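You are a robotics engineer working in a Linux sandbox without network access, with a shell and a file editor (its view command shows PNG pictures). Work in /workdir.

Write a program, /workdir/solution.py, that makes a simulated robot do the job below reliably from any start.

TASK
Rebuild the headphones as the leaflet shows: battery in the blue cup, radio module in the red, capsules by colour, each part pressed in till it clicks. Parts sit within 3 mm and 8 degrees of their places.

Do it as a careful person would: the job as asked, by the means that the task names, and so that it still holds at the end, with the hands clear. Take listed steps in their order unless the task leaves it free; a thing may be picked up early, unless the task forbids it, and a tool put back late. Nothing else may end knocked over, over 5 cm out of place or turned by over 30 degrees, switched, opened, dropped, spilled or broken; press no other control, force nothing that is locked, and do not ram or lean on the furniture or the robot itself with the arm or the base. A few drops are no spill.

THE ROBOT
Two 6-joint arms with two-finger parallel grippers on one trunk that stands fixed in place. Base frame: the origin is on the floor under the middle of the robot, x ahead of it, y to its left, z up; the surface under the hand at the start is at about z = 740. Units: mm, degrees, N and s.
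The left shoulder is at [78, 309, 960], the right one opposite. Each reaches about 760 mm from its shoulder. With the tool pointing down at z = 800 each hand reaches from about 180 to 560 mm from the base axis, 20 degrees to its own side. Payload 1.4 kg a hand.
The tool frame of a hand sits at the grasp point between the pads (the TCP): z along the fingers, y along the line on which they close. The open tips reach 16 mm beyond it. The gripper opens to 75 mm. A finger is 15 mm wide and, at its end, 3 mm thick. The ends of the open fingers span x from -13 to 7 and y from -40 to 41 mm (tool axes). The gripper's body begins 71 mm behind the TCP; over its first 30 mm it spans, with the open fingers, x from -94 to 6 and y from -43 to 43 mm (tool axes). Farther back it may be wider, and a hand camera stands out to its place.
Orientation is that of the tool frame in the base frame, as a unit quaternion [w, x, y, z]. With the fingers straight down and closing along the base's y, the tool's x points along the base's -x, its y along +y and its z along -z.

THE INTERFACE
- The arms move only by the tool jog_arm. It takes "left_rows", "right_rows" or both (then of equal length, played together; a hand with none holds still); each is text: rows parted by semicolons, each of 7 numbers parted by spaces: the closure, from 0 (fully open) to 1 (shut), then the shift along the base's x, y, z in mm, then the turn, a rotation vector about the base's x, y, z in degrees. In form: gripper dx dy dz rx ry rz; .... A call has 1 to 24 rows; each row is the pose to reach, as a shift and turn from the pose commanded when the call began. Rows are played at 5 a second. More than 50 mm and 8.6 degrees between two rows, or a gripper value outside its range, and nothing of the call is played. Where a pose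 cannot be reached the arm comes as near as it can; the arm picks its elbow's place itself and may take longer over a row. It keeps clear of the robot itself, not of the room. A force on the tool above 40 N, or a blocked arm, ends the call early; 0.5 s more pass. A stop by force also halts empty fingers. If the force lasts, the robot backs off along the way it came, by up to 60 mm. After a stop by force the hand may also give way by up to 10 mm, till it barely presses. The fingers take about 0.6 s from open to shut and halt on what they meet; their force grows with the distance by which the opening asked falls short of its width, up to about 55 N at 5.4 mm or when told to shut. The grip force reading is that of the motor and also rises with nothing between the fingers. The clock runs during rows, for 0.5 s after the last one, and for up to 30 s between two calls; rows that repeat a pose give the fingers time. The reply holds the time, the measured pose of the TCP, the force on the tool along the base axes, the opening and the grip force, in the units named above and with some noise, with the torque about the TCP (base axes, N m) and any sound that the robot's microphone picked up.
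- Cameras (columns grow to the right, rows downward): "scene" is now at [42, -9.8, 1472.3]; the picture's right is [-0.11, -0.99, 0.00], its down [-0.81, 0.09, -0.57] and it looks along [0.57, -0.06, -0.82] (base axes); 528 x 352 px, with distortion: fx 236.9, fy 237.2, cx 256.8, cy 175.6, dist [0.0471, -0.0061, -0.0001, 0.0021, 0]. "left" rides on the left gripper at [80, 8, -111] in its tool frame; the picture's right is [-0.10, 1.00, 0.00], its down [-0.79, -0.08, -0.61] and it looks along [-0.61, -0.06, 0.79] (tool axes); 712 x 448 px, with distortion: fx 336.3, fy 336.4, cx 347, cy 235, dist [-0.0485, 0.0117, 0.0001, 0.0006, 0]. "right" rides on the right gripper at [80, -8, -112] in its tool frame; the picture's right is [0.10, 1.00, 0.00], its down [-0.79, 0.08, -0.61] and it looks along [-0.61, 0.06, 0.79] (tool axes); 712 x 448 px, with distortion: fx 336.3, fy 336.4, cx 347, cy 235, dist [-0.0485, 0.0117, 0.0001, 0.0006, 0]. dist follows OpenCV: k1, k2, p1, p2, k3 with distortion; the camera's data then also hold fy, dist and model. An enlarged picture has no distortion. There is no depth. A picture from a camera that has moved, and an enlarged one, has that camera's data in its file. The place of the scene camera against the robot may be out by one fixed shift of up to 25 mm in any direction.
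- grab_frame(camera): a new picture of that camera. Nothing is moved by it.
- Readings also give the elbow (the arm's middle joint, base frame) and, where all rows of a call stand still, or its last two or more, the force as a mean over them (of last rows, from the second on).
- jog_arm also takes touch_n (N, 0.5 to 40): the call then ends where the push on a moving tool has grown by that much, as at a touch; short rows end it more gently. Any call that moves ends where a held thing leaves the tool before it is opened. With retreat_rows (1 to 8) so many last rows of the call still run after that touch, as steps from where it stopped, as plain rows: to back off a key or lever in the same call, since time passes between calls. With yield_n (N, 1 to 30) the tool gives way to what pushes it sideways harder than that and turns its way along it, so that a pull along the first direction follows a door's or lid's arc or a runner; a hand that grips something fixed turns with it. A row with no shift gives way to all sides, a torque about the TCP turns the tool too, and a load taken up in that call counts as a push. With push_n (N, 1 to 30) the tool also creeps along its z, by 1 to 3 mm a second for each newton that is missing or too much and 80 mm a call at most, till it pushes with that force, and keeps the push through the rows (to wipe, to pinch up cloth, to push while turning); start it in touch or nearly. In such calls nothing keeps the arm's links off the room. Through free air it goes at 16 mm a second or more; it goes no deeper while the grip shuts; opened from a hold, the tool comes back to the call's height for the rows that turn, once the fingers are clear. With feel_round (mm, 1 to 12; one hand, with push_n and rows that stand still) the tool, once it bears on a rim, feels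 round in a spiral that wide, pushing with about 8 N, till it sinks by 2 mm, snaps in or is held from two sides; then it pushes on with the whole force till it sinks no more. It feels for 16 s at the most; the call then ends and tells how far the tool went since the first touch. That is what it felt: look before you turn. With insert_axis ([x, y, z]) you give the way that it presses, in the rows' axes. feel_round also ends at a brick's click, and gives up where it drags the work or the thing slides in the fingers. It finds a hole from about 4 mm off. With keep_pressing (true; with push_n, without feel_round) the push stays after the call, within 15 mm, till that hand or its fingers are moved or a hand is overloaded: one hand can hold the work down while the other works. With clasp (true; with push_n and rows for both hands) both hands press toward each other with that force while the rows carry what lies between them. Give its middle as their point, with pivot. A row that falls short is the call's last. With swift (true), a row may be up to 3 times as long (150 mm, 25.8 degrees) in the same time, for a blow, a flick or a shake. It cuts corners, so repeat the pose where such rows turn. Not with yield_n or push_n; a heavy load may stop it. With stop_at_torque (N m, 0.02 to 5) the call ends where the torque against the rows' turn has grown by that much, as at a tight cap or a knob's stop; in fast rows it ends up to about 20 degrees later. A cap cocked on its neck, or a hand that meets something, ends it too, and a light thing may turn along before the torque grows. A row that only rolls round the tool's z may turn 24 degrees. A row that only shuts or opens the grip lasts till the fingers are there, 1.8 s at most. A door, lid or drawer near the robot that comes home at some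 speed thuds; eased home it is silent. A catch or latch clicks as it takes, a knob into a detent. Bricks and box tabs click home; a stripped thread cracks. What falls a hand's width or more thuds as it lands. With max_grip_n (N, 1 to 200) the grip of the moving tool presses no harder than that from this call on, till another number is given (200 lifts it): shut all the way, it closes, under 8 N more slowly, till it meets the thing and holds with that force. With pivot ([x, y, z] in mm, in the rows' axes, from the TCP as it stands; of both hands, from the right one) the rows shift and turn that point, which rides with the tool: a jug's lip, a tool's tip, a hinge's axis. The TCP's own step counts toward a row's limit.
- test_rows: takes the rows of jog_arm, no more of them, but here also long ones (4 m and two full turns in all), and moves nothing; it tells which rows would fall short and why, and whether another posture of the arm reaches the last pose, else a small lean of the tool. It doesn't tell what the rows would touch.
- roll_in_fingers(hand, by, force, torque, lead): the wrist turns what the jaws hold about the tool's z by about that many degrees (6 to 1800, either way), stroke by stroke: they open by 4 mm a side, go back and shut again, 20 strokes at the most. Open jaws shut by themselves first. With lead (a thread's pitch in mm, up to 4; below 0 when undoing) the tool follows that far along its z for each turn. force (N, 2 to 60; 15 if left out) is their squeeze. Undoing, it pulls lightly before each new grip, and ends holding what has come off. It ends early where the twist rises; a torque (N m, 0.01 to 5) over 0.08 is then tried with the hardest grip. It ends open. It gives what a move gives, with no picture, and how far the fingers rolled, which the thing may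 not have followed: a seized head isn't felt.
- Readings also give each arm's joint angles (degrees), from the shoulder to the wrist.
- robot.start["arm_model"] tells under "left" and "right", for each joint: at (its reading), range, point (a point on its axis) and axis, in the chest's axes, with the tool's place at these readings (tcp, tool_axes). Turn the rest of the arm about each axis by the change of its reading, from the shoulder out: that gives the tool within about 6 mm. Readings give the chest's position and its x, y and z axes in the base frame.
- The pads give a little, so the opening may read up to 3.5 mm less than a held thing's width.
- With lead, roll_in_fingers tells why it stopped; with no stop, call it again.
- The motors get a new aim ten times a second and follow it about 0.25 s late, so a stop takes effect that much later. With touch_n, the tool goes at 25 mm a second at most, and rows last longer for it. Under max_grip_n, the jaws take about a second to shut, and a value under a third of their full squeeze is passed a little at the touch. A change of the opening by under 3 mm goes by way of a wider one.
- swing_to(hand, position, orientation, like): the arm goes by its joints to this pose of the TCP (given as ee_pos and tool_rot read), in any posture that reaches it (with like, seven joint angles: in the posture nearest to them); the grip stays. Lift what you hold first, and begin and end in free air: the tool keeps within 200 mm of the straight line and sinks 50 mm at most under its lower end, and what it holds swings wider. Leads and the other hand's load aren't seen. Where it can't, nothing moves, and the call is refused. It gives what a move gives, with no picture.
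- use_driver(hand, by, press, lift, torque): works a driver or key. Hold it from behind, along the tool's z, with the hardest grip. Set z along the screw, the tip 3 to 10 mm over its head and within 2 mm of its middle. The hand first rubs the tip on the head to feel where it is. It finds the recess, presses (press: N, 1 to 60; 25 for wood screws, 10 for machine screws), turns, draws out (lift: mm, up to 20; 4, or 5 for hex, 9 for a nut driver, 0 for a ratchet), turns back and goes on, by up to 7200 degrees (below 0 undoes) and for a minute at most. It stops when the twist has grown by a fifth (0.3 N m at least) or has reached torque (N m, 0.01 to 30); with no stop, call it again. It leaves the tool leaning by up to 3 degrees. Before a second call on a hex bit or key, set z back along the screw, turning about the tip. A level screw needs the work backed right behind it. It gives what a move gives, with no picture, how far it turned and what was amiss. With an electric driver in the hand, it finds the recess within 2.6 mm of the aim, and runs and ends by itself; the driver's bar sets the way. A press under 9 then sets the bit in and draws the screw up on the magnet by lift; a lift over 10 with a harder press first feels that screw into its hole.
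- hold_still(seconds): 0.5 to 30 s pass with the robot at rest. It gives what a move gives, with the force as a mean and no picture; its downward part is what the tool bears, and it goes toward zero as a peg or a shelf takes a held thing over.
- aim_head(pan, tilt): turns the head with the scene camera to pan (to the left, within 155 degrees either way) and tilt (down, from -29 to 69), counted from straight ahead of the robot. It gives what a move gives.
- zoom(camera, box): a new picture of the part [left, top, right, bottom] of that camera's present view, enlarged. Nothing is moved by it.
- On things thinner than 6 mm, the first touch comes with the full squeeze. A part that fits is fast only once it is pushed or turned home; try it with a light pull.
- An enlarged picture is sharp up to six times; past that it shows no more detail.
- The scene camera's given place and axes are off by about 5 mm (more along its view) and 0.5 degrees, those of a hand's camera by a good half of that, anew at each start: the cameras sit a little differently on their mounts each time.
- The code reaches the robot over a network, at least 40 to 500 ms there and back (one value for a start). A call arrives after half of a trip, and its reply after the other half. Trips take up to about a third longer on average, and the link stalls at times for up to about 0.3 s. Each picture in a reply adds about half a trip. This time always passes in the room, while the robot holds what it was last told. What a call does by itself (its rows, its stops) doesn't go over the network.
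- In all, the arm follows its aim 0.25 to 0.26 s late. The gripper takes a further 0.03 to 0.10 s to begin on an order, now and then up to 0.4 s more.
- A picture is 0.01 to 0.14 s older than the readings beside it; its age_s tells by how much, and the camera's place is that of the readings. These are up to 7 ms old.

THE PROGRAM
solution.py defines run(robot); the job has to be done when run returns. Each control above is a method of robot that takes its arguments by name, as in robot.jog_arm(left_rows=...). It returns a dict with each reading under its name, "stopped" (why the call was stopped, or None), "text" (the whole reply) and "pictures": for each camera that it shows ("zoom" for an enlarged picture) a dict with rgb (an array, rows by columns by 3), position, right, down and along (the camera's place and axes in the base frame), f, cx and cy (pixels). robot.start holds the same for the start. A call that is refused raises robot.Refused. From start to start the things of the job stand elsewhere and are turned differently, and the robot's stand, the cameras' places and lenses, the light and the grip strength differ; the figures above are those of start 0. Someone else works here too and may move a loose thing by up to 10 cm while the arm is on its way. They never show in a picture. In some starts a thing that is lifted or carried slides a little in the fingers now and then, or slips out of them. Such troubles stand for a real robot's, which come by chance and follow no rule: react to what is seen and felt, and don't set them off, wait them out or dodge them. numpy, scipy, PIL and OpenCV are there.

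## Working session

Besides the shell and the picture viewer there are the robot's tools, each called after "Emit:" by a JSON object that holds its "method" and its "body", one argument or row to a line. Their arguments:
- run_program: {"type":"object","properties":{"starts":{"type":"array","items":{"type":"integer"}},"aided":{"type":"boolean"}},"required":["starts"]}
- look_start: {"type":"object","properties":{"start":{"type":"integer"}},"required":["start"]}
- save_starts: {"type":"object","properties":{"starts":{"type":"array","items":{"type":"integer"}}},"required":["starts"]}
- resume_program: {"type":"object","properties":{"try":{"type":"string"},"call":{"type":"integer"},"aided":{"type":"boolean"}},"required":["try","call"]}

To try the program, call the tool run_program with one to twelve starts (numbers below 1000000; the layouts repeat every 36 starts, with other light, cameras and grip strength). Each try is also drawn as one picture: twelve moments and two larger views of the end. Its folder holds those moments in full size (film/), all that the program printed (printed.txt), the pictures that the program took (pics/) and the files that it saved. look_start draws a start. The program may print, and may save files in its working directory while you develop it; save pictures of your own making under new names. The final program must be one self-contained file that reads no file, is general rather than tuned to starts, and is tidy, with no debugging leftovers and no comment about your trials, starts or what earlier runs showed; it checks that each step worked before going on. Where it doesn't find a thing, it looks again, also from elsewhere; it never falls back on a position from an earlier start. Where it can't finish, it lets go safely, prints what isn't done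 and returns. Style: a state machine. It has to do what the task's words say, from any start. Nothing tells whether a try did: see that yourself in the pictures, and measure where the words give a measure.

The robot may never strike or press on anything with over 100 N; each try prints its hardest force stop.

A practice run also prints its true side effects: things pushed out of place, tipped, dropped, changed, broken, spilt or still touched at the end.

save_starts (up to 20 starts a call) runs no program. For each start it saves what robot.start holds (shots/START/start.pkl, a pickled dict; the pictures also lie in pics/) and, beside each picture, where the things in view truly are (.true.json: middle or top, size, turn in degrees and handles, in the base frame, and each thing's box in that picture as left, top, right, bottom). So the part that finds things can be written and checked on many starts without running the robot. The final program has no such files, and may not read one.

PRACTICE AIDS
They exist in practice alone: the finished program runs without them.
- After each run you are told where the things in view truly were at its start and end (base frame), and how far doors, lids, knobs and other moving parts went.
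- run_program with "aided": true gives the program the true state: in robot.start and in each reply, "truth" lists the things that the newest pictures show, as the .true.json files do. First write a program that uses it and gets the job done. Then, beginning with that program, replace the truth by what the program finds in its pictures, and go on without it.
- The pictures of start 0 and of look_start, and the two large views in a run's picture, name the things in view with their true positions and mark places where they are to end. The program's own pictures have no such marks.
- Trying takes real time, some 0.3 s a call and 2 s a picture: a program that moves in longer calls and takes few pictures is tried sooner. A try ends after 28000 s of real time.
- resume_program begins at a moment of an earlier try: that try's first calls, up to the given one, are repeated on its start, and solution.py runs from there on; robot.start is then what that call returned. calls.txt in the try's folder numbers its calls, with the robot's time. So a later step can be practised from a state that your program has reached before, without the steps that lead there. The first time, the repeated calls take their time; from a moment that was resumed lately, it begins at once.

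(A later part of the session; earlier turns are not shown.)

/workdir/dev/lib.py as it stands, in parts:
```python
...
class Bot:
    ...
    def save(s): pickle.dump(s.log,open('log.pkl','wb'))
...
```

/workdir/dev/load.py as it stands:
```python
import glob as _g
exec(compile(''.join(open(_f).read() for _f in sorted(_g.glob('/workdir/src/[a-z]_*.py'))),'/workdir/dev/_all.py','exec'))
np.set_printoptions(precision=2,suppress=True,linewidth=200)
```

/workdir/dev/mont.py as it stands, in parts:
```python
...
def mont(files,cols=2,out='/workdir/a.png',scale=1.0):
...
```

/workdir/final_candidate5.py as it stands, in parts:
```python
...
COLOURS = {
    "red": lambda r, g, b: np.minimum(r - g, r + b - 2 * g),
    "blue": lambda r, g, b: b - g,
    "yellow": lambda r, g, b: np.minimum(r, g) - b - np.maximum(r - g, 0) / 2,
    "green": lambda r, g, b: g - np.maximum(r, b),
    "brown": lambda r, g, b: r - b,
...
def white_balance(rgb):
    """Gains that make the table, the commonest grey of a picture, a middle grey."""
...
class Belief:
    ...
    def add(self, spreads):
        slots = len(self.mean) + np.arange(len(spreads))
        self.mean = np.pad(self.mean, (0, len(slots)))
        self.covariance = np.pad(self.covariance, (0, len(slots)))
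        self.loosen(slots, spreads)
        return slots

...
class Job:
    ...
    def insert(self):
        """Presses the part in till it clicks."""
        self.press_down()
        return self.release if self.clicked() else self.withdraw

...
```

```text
truly, at the end (base frame, mm): bare headphone frame middle [571.0, 35.0, 753.0], turned -37.0 degrees; baffle ring middle [486.0, 28.0, 769.0], turned 89.0 degrees; blue speaker capsule middle [486.0, 28.0, 778.0], turned -40.0 degrees; ear pad middle [486.0, 28.0, 788.0], turned -2.0 degrees; baffle ring middle [587.0, -48.0, 769.0], turned -3.0 degrees; red speaker capsule middle [587.0, -48.0, 778.0], turned -101.0 degrees; ear pad middle [587.0, -48.0, 788.0], turned -76.0 degrees; headband cushion middle [624.0, 105.0, 756.0], turned -37.0 degrees; brown carton back bottom flap middle [456.0, 640.0, 751.0], turned to 0.0 degrees (shut 90.0, open 0.0); wheelhouse middle [530.0, -495.0, 755.0], turned -105.0 degrees; brown carton back wall middle [540.0, 640.0, 751.0], turned to 178.0 degrees (shut 90.0, open 0.0); wheelhouse roof middle [545.0, -422.0, 751.0], turned -70.0 degrees; blue tape gun middle [564.0, 399.0, 769.0], turned 10.0 degrees; brown carton front bottom flap middle [456.0, 780.0, 742.0], turned to 0.0 degrees (shut 90.0, open 0.0); brown carton left bottom flap middle [460.0, 810.0, 748.0], turned to 0.0 degrees (shut 90.0, open 0.0); model sea base middle [572.0, -720.0, 756.0], turned -90.0 degrees
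truly, parts that move: brown carton right bottom flap turns from 90 (shut) to 0 (open) degrees: -0 at the start, -0 to -0 on the way, -0 at the end; brown carton back bottom flap turns from 90 (shut) to 0 (open) degrees: 0 at the start, 0 to 0 on the way, 0 at the end; brown carton right wall turns from 90 (shut) to 0 (open) degrees: 2 at the start, 2 to 2 on the way, 2 at the end; brown carton back wall turns from 90 (shut) to 0 (open) degrees: 178 at the start, 178 to 178 on the way, 178 at the end; brown carton front bottom flap turns from 90 (shut) to 0 (open) degrees: 0 at the start, 0 to 0 on the way, 0 at the end; brown carton left bottom flap turns from 90 (shut) to 0 (open) degrees: 0 at the start, 0 to 0 on the way, 0 at the end; brown carton back top flap turns from 90 (shut) to 0 (open) degrees: 0 at the start, 0 to 0 on the way, 0 at the end; brown carton right top flap turns from 90 (shut) to 0 (open) degrees: -0 at the start, -0 to -0 on the way, -0 at the end
The headphones are rebuilt.

start 235: the program ran to its end; ended at 583 s after 393 calls; force stops 0; side effects: none; picture: runs/050_start235/film.png
truly, at the start (base frame, mm): bare headphone frame middle [581.0, -77.0, 753.0], turned -71.0 degrees; headphone battery middle [392.0, -61.0, 746.0], turned 26.0 degrees; radio module middle [423.0, -159.0, 746.0], turned 73.0 degrees; baffle ring middle [487.0, 131.0, 748.0], turned -86.0 degrees; blue speaker capsule middle [399.0, 142.0, 748.0], turned -173.0 degrees; ear pad middle [660.0, 201.0, 753.0], turned -92.0 degrees; baffle ring middle [552.0, -274.0, 748.0], turned -86.0 degrees; red speaker capsule middle [452.0, -257.0, 748.0], turned -88.0 degrees; ear pad middle [774.0, -259.0, 753.0], turned -93.0 degrees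; headband cushion middle [387.0, -284.0, 753.0], turned 78.0 degrees; wheelhouse middle [530.0, -495.0, 755.0], turned -105.0 degrees; wheelhouse roof middle [545.0, -422.0, 751.0], turned -70.0 degrees
truly, at the end (base frame, mm): bare headphone frame middle [487.0, -52.0, 753.0], turned 40.0 degrees; baffle ring middle [475.0, -135.0, 769.0], turned 30.0 degrees; blue speaker capsule middle [475.0, -135.0, 778.0], turned -107.0 degrees; ear pad middle [475.0, -135.0, 788.0], turned 5.0 degrees; baffle ring middle [571.0, -54.0, 769.0], turned 57.0 degrees; red speaker capsule middle [571.0, -54.0, 778.0], turned 32.0 degrees; ear pad middle [571.0, -54.0, 788.0], turned 19.0 degrees; headband cushion middle [430.0, 15.0, 756.0], turned 40.0 degrees; brown carton back bottom flap middle [456.0, 640.0, 751.0], turned to 0.0 degrees (shut 90.0, open 0.0); wheelhouse middle [530.0, -495.0, 755.0], turned -105.0 degrees; wheelhouse roof middle [545.0, -422.0, 751.0], turned -70.0 degrees; brown carton back wall middle [540.0, 640.0, 751.0], turned to 178.0 degrees (shut 90.0, open 0.0); brown carton front bottom flap middle [456.0, 780.0, 742.0], turned to 0.0 degrees (shut 90.0, open 0.0); blue tape gun middle [564.0, 399.0, 769.0], turned 10.0 degrees; brown carton left bottom flap middle [460.0, 810.0, 748.0], turned to 0.0 degrees (shut 90.0, open 0.0); model sea base middle [572.0, -720.0, 756.0], turned -90.0 degrees
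truly, parts that move: brown carton front bottom flap turns from 90 (shut) to 0 (open) degrees: 0 at the start, 0 to 0 on the way, 0 at the end; brown carton left bottom flap turns from 90 (shut) to 0 (open) degrees: 0 at the start, 0 to 0 on the way, 0 at the end; brown carton right top flap turns from 90 (shut) to 0 (open) degrees: -0 at the start, -0 to -0 on the way, -0 at the end; brown carton back bottom flap turns from 90 (shut) to 0 (open) degrees: 0 at the start, 0 to 0 on the way, 0 at the end; brown carton back wall turns from 90 (shut) to 0 (open) degrees: 178 at the start, 178 to 178 on the way, 178 at the end; brown carton back top flap turns from 90 (shut) to 0 (open) degrees: 0 at the start, 0 to 0 on the way, 0 at the end; brown carton right wall turns from 90 (shut) to 0 (open) degrees: 2 at the start, 2 to 2 on the way, 2 at the end; brown carton right bottom flap turns from 90 (shut) to 0 (open) degrees: -0 at the start, -0 to -0 on the way, -0 at the end
The headphones are rebuilt.
```

View /workdir/runs/050_start224/film.png

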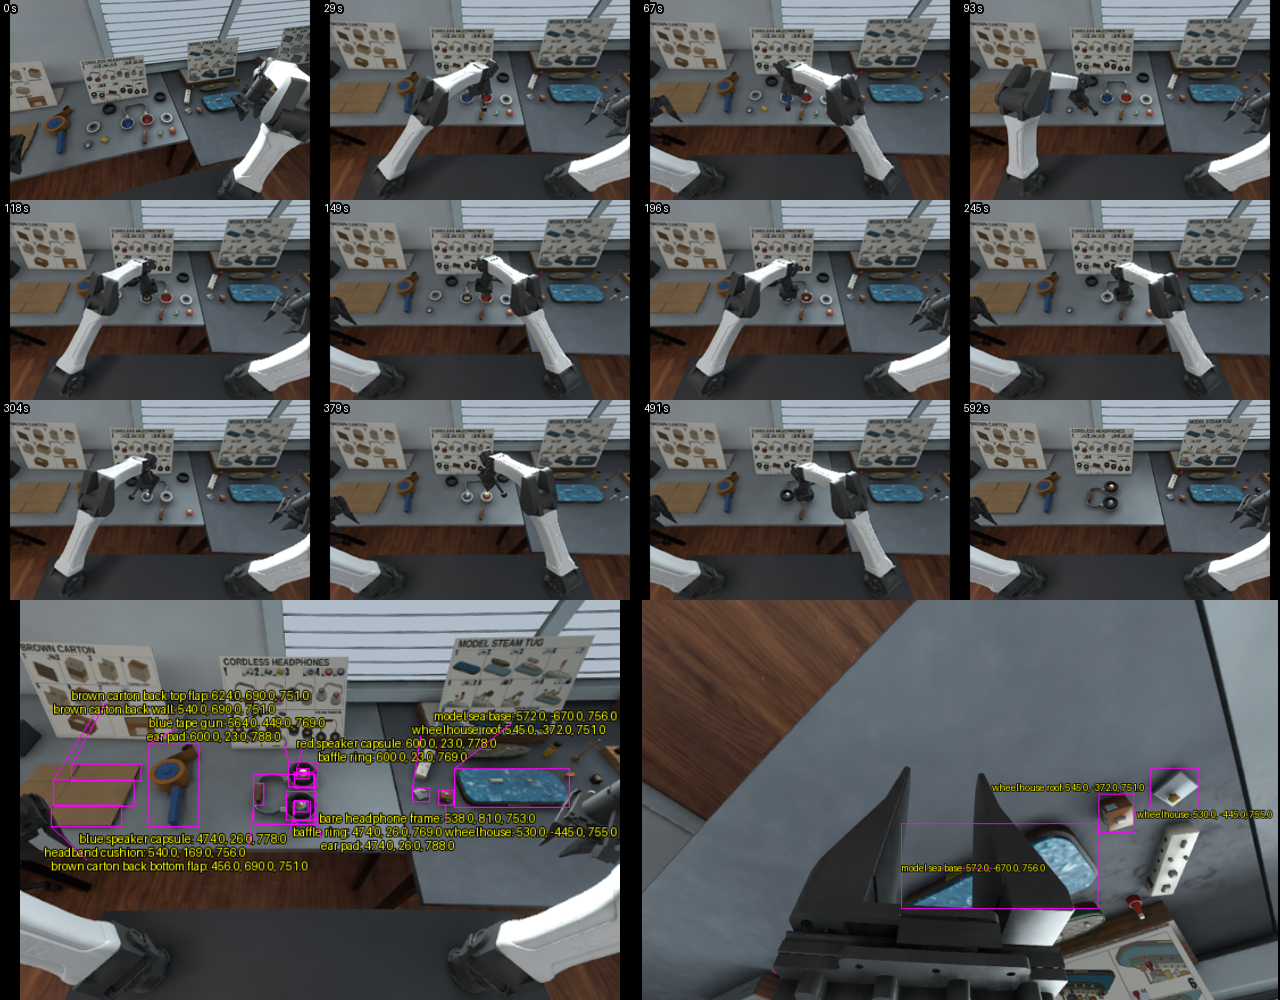

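```bash
cd /workdir && ls runs/050_start224/pics/*.png | xargs -n1 basename | tr '\n' ' '; cat dev/mont.py; head -c 600 runs/050_start224/calls.txt
```

```text
000_left.png 000_right.png 000_scene.png 005_scene.png 006_zoom.png 007_zoom.png 008_zoom.png 009_zoom.png 014_left.png 019_left.png 024_left.png 033_right.png 038_right.png 043_right.png 052_left.png 056_left.png 062_left.png 068_left.png 072_left.png 088_left.png 097_right.png 100_right.png 106_right.png 111_right.png 114_right.png 121_right.png 132_right.png 139_left.png 143_left.png 148_left.png 153_left.png 156_left.png 170_left.png 177_right.png 180_right.png 186_right.png 190_right.png 193_right.png 198_right.png 210_right.png 217_left.png 221_left.png 226_left.png 230_left.png 235_left.png 252_left.png 258_right.png 264_right.png 267_right.png 273_right.png 278_right.png 284_right.png 297_right.png 301_right.png 317_right.png 320_right.png 328_right.png 336_left.png 339_left.png 345_left.png 349_left.png 355_left.png 366_left.png 374_right.png 377_right.png 382_right.png 386_right.png 391_right.png 402_right.png 409_left.png 410_zoom.png 414_left.png 417_left.png 425_left.png 429_left.png 433_left.png 438_left.png 442_left.png 448_left.png 471_left.png import sys
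from PIL import Image, ImageDraw
def mont(files,cols=2,out='/workdir/a.png',scale=1.0):
    ims=[Image.open(f).convert('RGB') for f in files]
    w=int(max(i.width for i in ims)*scale); h=int(max(i.height for i in ims)*scale)
    W=Image.new('RGB',(w*cols,h*((len(ims)+cols-1)//cols)))
    for k,i in enumerate(ims):
        s=min(w/i.width,h/i.height)
        i=i.resize((int(i.width*s),int(i.height*s)),Image.LANCZOS); ImageDraw.Draw(i).text((3,3),files[k].split('/')[-1],fill=(255,255,0))
        W.paste(i,((k%cols)*w,(k//cols)*h))
    W.save(out)
if __name__=='__main__': mont(sys.argv[3:],int(sys.argv[1]),scale=float(sys.argv[2]))
1 1.2 s aim_head
2 4.2 s jog_arm
3 7.2 s jog_arm
4 7.2 s grab_frame
5 7.3 s zoom
6 7.4 s zoom
7 7.5 s zoom
8 7.6 s zoom
9 21.3 s jog_arm
10 22.7 s jog_arm
11 23.8 s hold_still
12 23.8 s grab_frame
13 25.7 s jog_arm
14 29.3 s jog_arm
15 30.3 s hold_still
16 30.4 s grab_frame
17 31.5 s jog_arm
18 36.9 s jog_arm
19 38.0 s hold_still
20 38.0 s grab_frame
21 39.7 s jog_arm
22 45.1 s jog_arm
23 46.3 s jog_arm
24 51.7 s jog_arm
25 53.0 s jog_arm
26 54.0 s hold_still
27 54.1 s grab_frame
28 55.8 s jog_arm
29 59.5 s jog_arm
30 60.6 s hold_still
31 60.7 s grab_frame
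32 61.6 s jog_arm
33 67.0 s jog_arm
3
```

```bash
cd /workdir && cat > dev/mods.py <<'E'
import sys,glob,os; sys.path.insert(0,'/workdir/dev')
import numpy as np,cv2
from PIL import Image,ImageDraw
from load import white_balance,COLOURS
tiles=[]
for d in sorted(glob.glob('/workdir/runs/%s_*'%sys.argv[1])):
    best=None
    for f in sorted(glob.glob(d+'/pics/*_left.png')+glob.glob(d+'/pics/*_right.png'))[8:45]:
        im=np.array(Image.open(f).convert('RGB')); x=im*white_balance(im); r,g,b=x.transpose(2,0,1); t=r+g+b+30
        m={c:(3*COLOURS[c](r,g,b)/t>th).astype(np.uint8) for c,th in(('yellow',.5),('green',.3),('red',.3),('blue',.35))}
        def inside(a,c):
            n,l,s,ce=cv2.connectedComponentsWithStats(m[a])
            if n<2: return 0,None
            k=1+s[1:,4].argmax(); u,v=ce[k].astype(int); w=int(1.3*max(s[k,2:4]))
            return min(s[k,4],m[c][max(v-w,0):v+w,max(u-w,0):u+w].sum()/3),(u,v)
        a,p=inside('yellow','blue'); b_,q=inside('green','red')
        if p and q and (best is None or min(a,b_)>best[0]): best=(min(a,b_),f,p,q)
    _,f,p,q=best; im=Image.open(f).convert('RGB'); u,v=(np.add(p,q)/2).astype(int)
    t=im.crop((u-210,v-140,u+210,v+140)).resize((318,212)); ImageDraw.Draw(t).text((3,3),d[-8:]+' '+os.path.basename(f),fill=(255,255,0)); tiles.append(t)
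W=Image.new('RGB',(318*4,212*3))
for k,t in enumerate(tiles): W.paste(t,(k%4*318,k//4*212))
W.save('/workdir/b.png')
E
python3 dev/mods.py 050; P=runs/050_start224/pics; python3 dev/mont.py 3 0.55 $P/278_right.png $P/284_right.png $P/297_right.png $P/301_right.png $P/317_right.png $P/328_right.png
```

```text
(no output)
```

View /workdir/b.png

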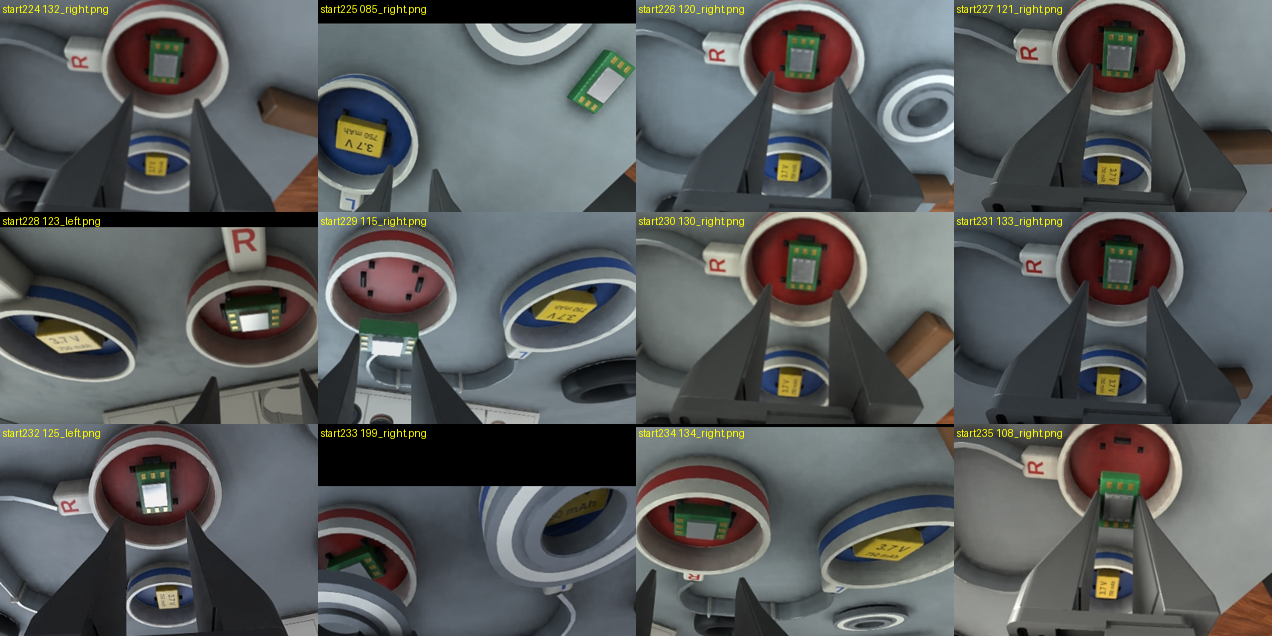

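View /workdir/a.png

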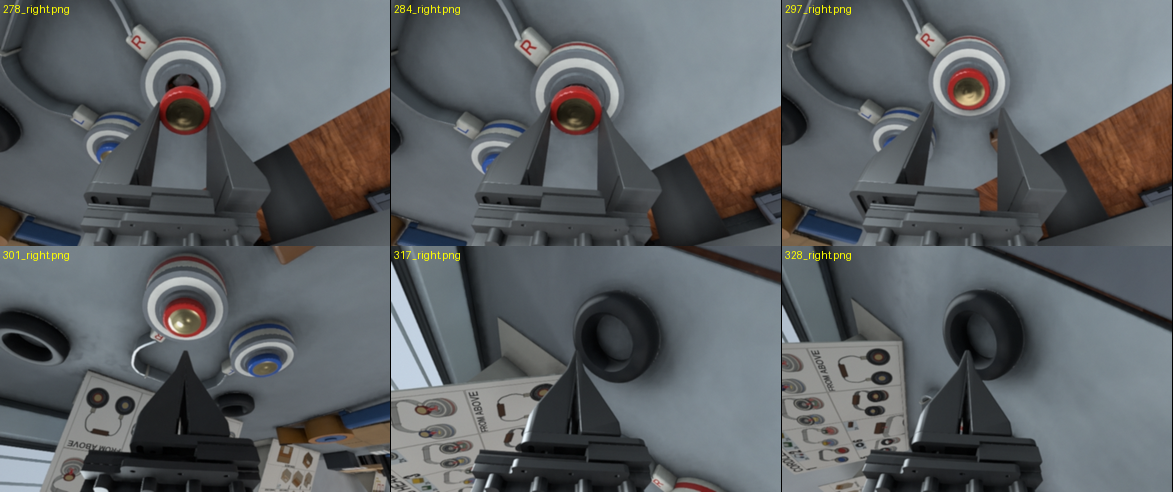

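```bash
cd /workdir && python3 - <<'E'
import glob,os,sys
sys.path.insert(0,'dev'); from mont import mont
fs=[]
for s,n in((225,112),(229,115),(235,108)):
    a=[f for f in sorted(glob.glob(f'runs/050_start{s}/pics/*_left.png')+glob.glob(f'runs/050_start{s}/pics/*_right.png')) if int(os.path.basename(f)[:3])>n]
    fs+=a[:4]
mont(fs,4,scale=0.44)
E
```

```text
(no output)
```

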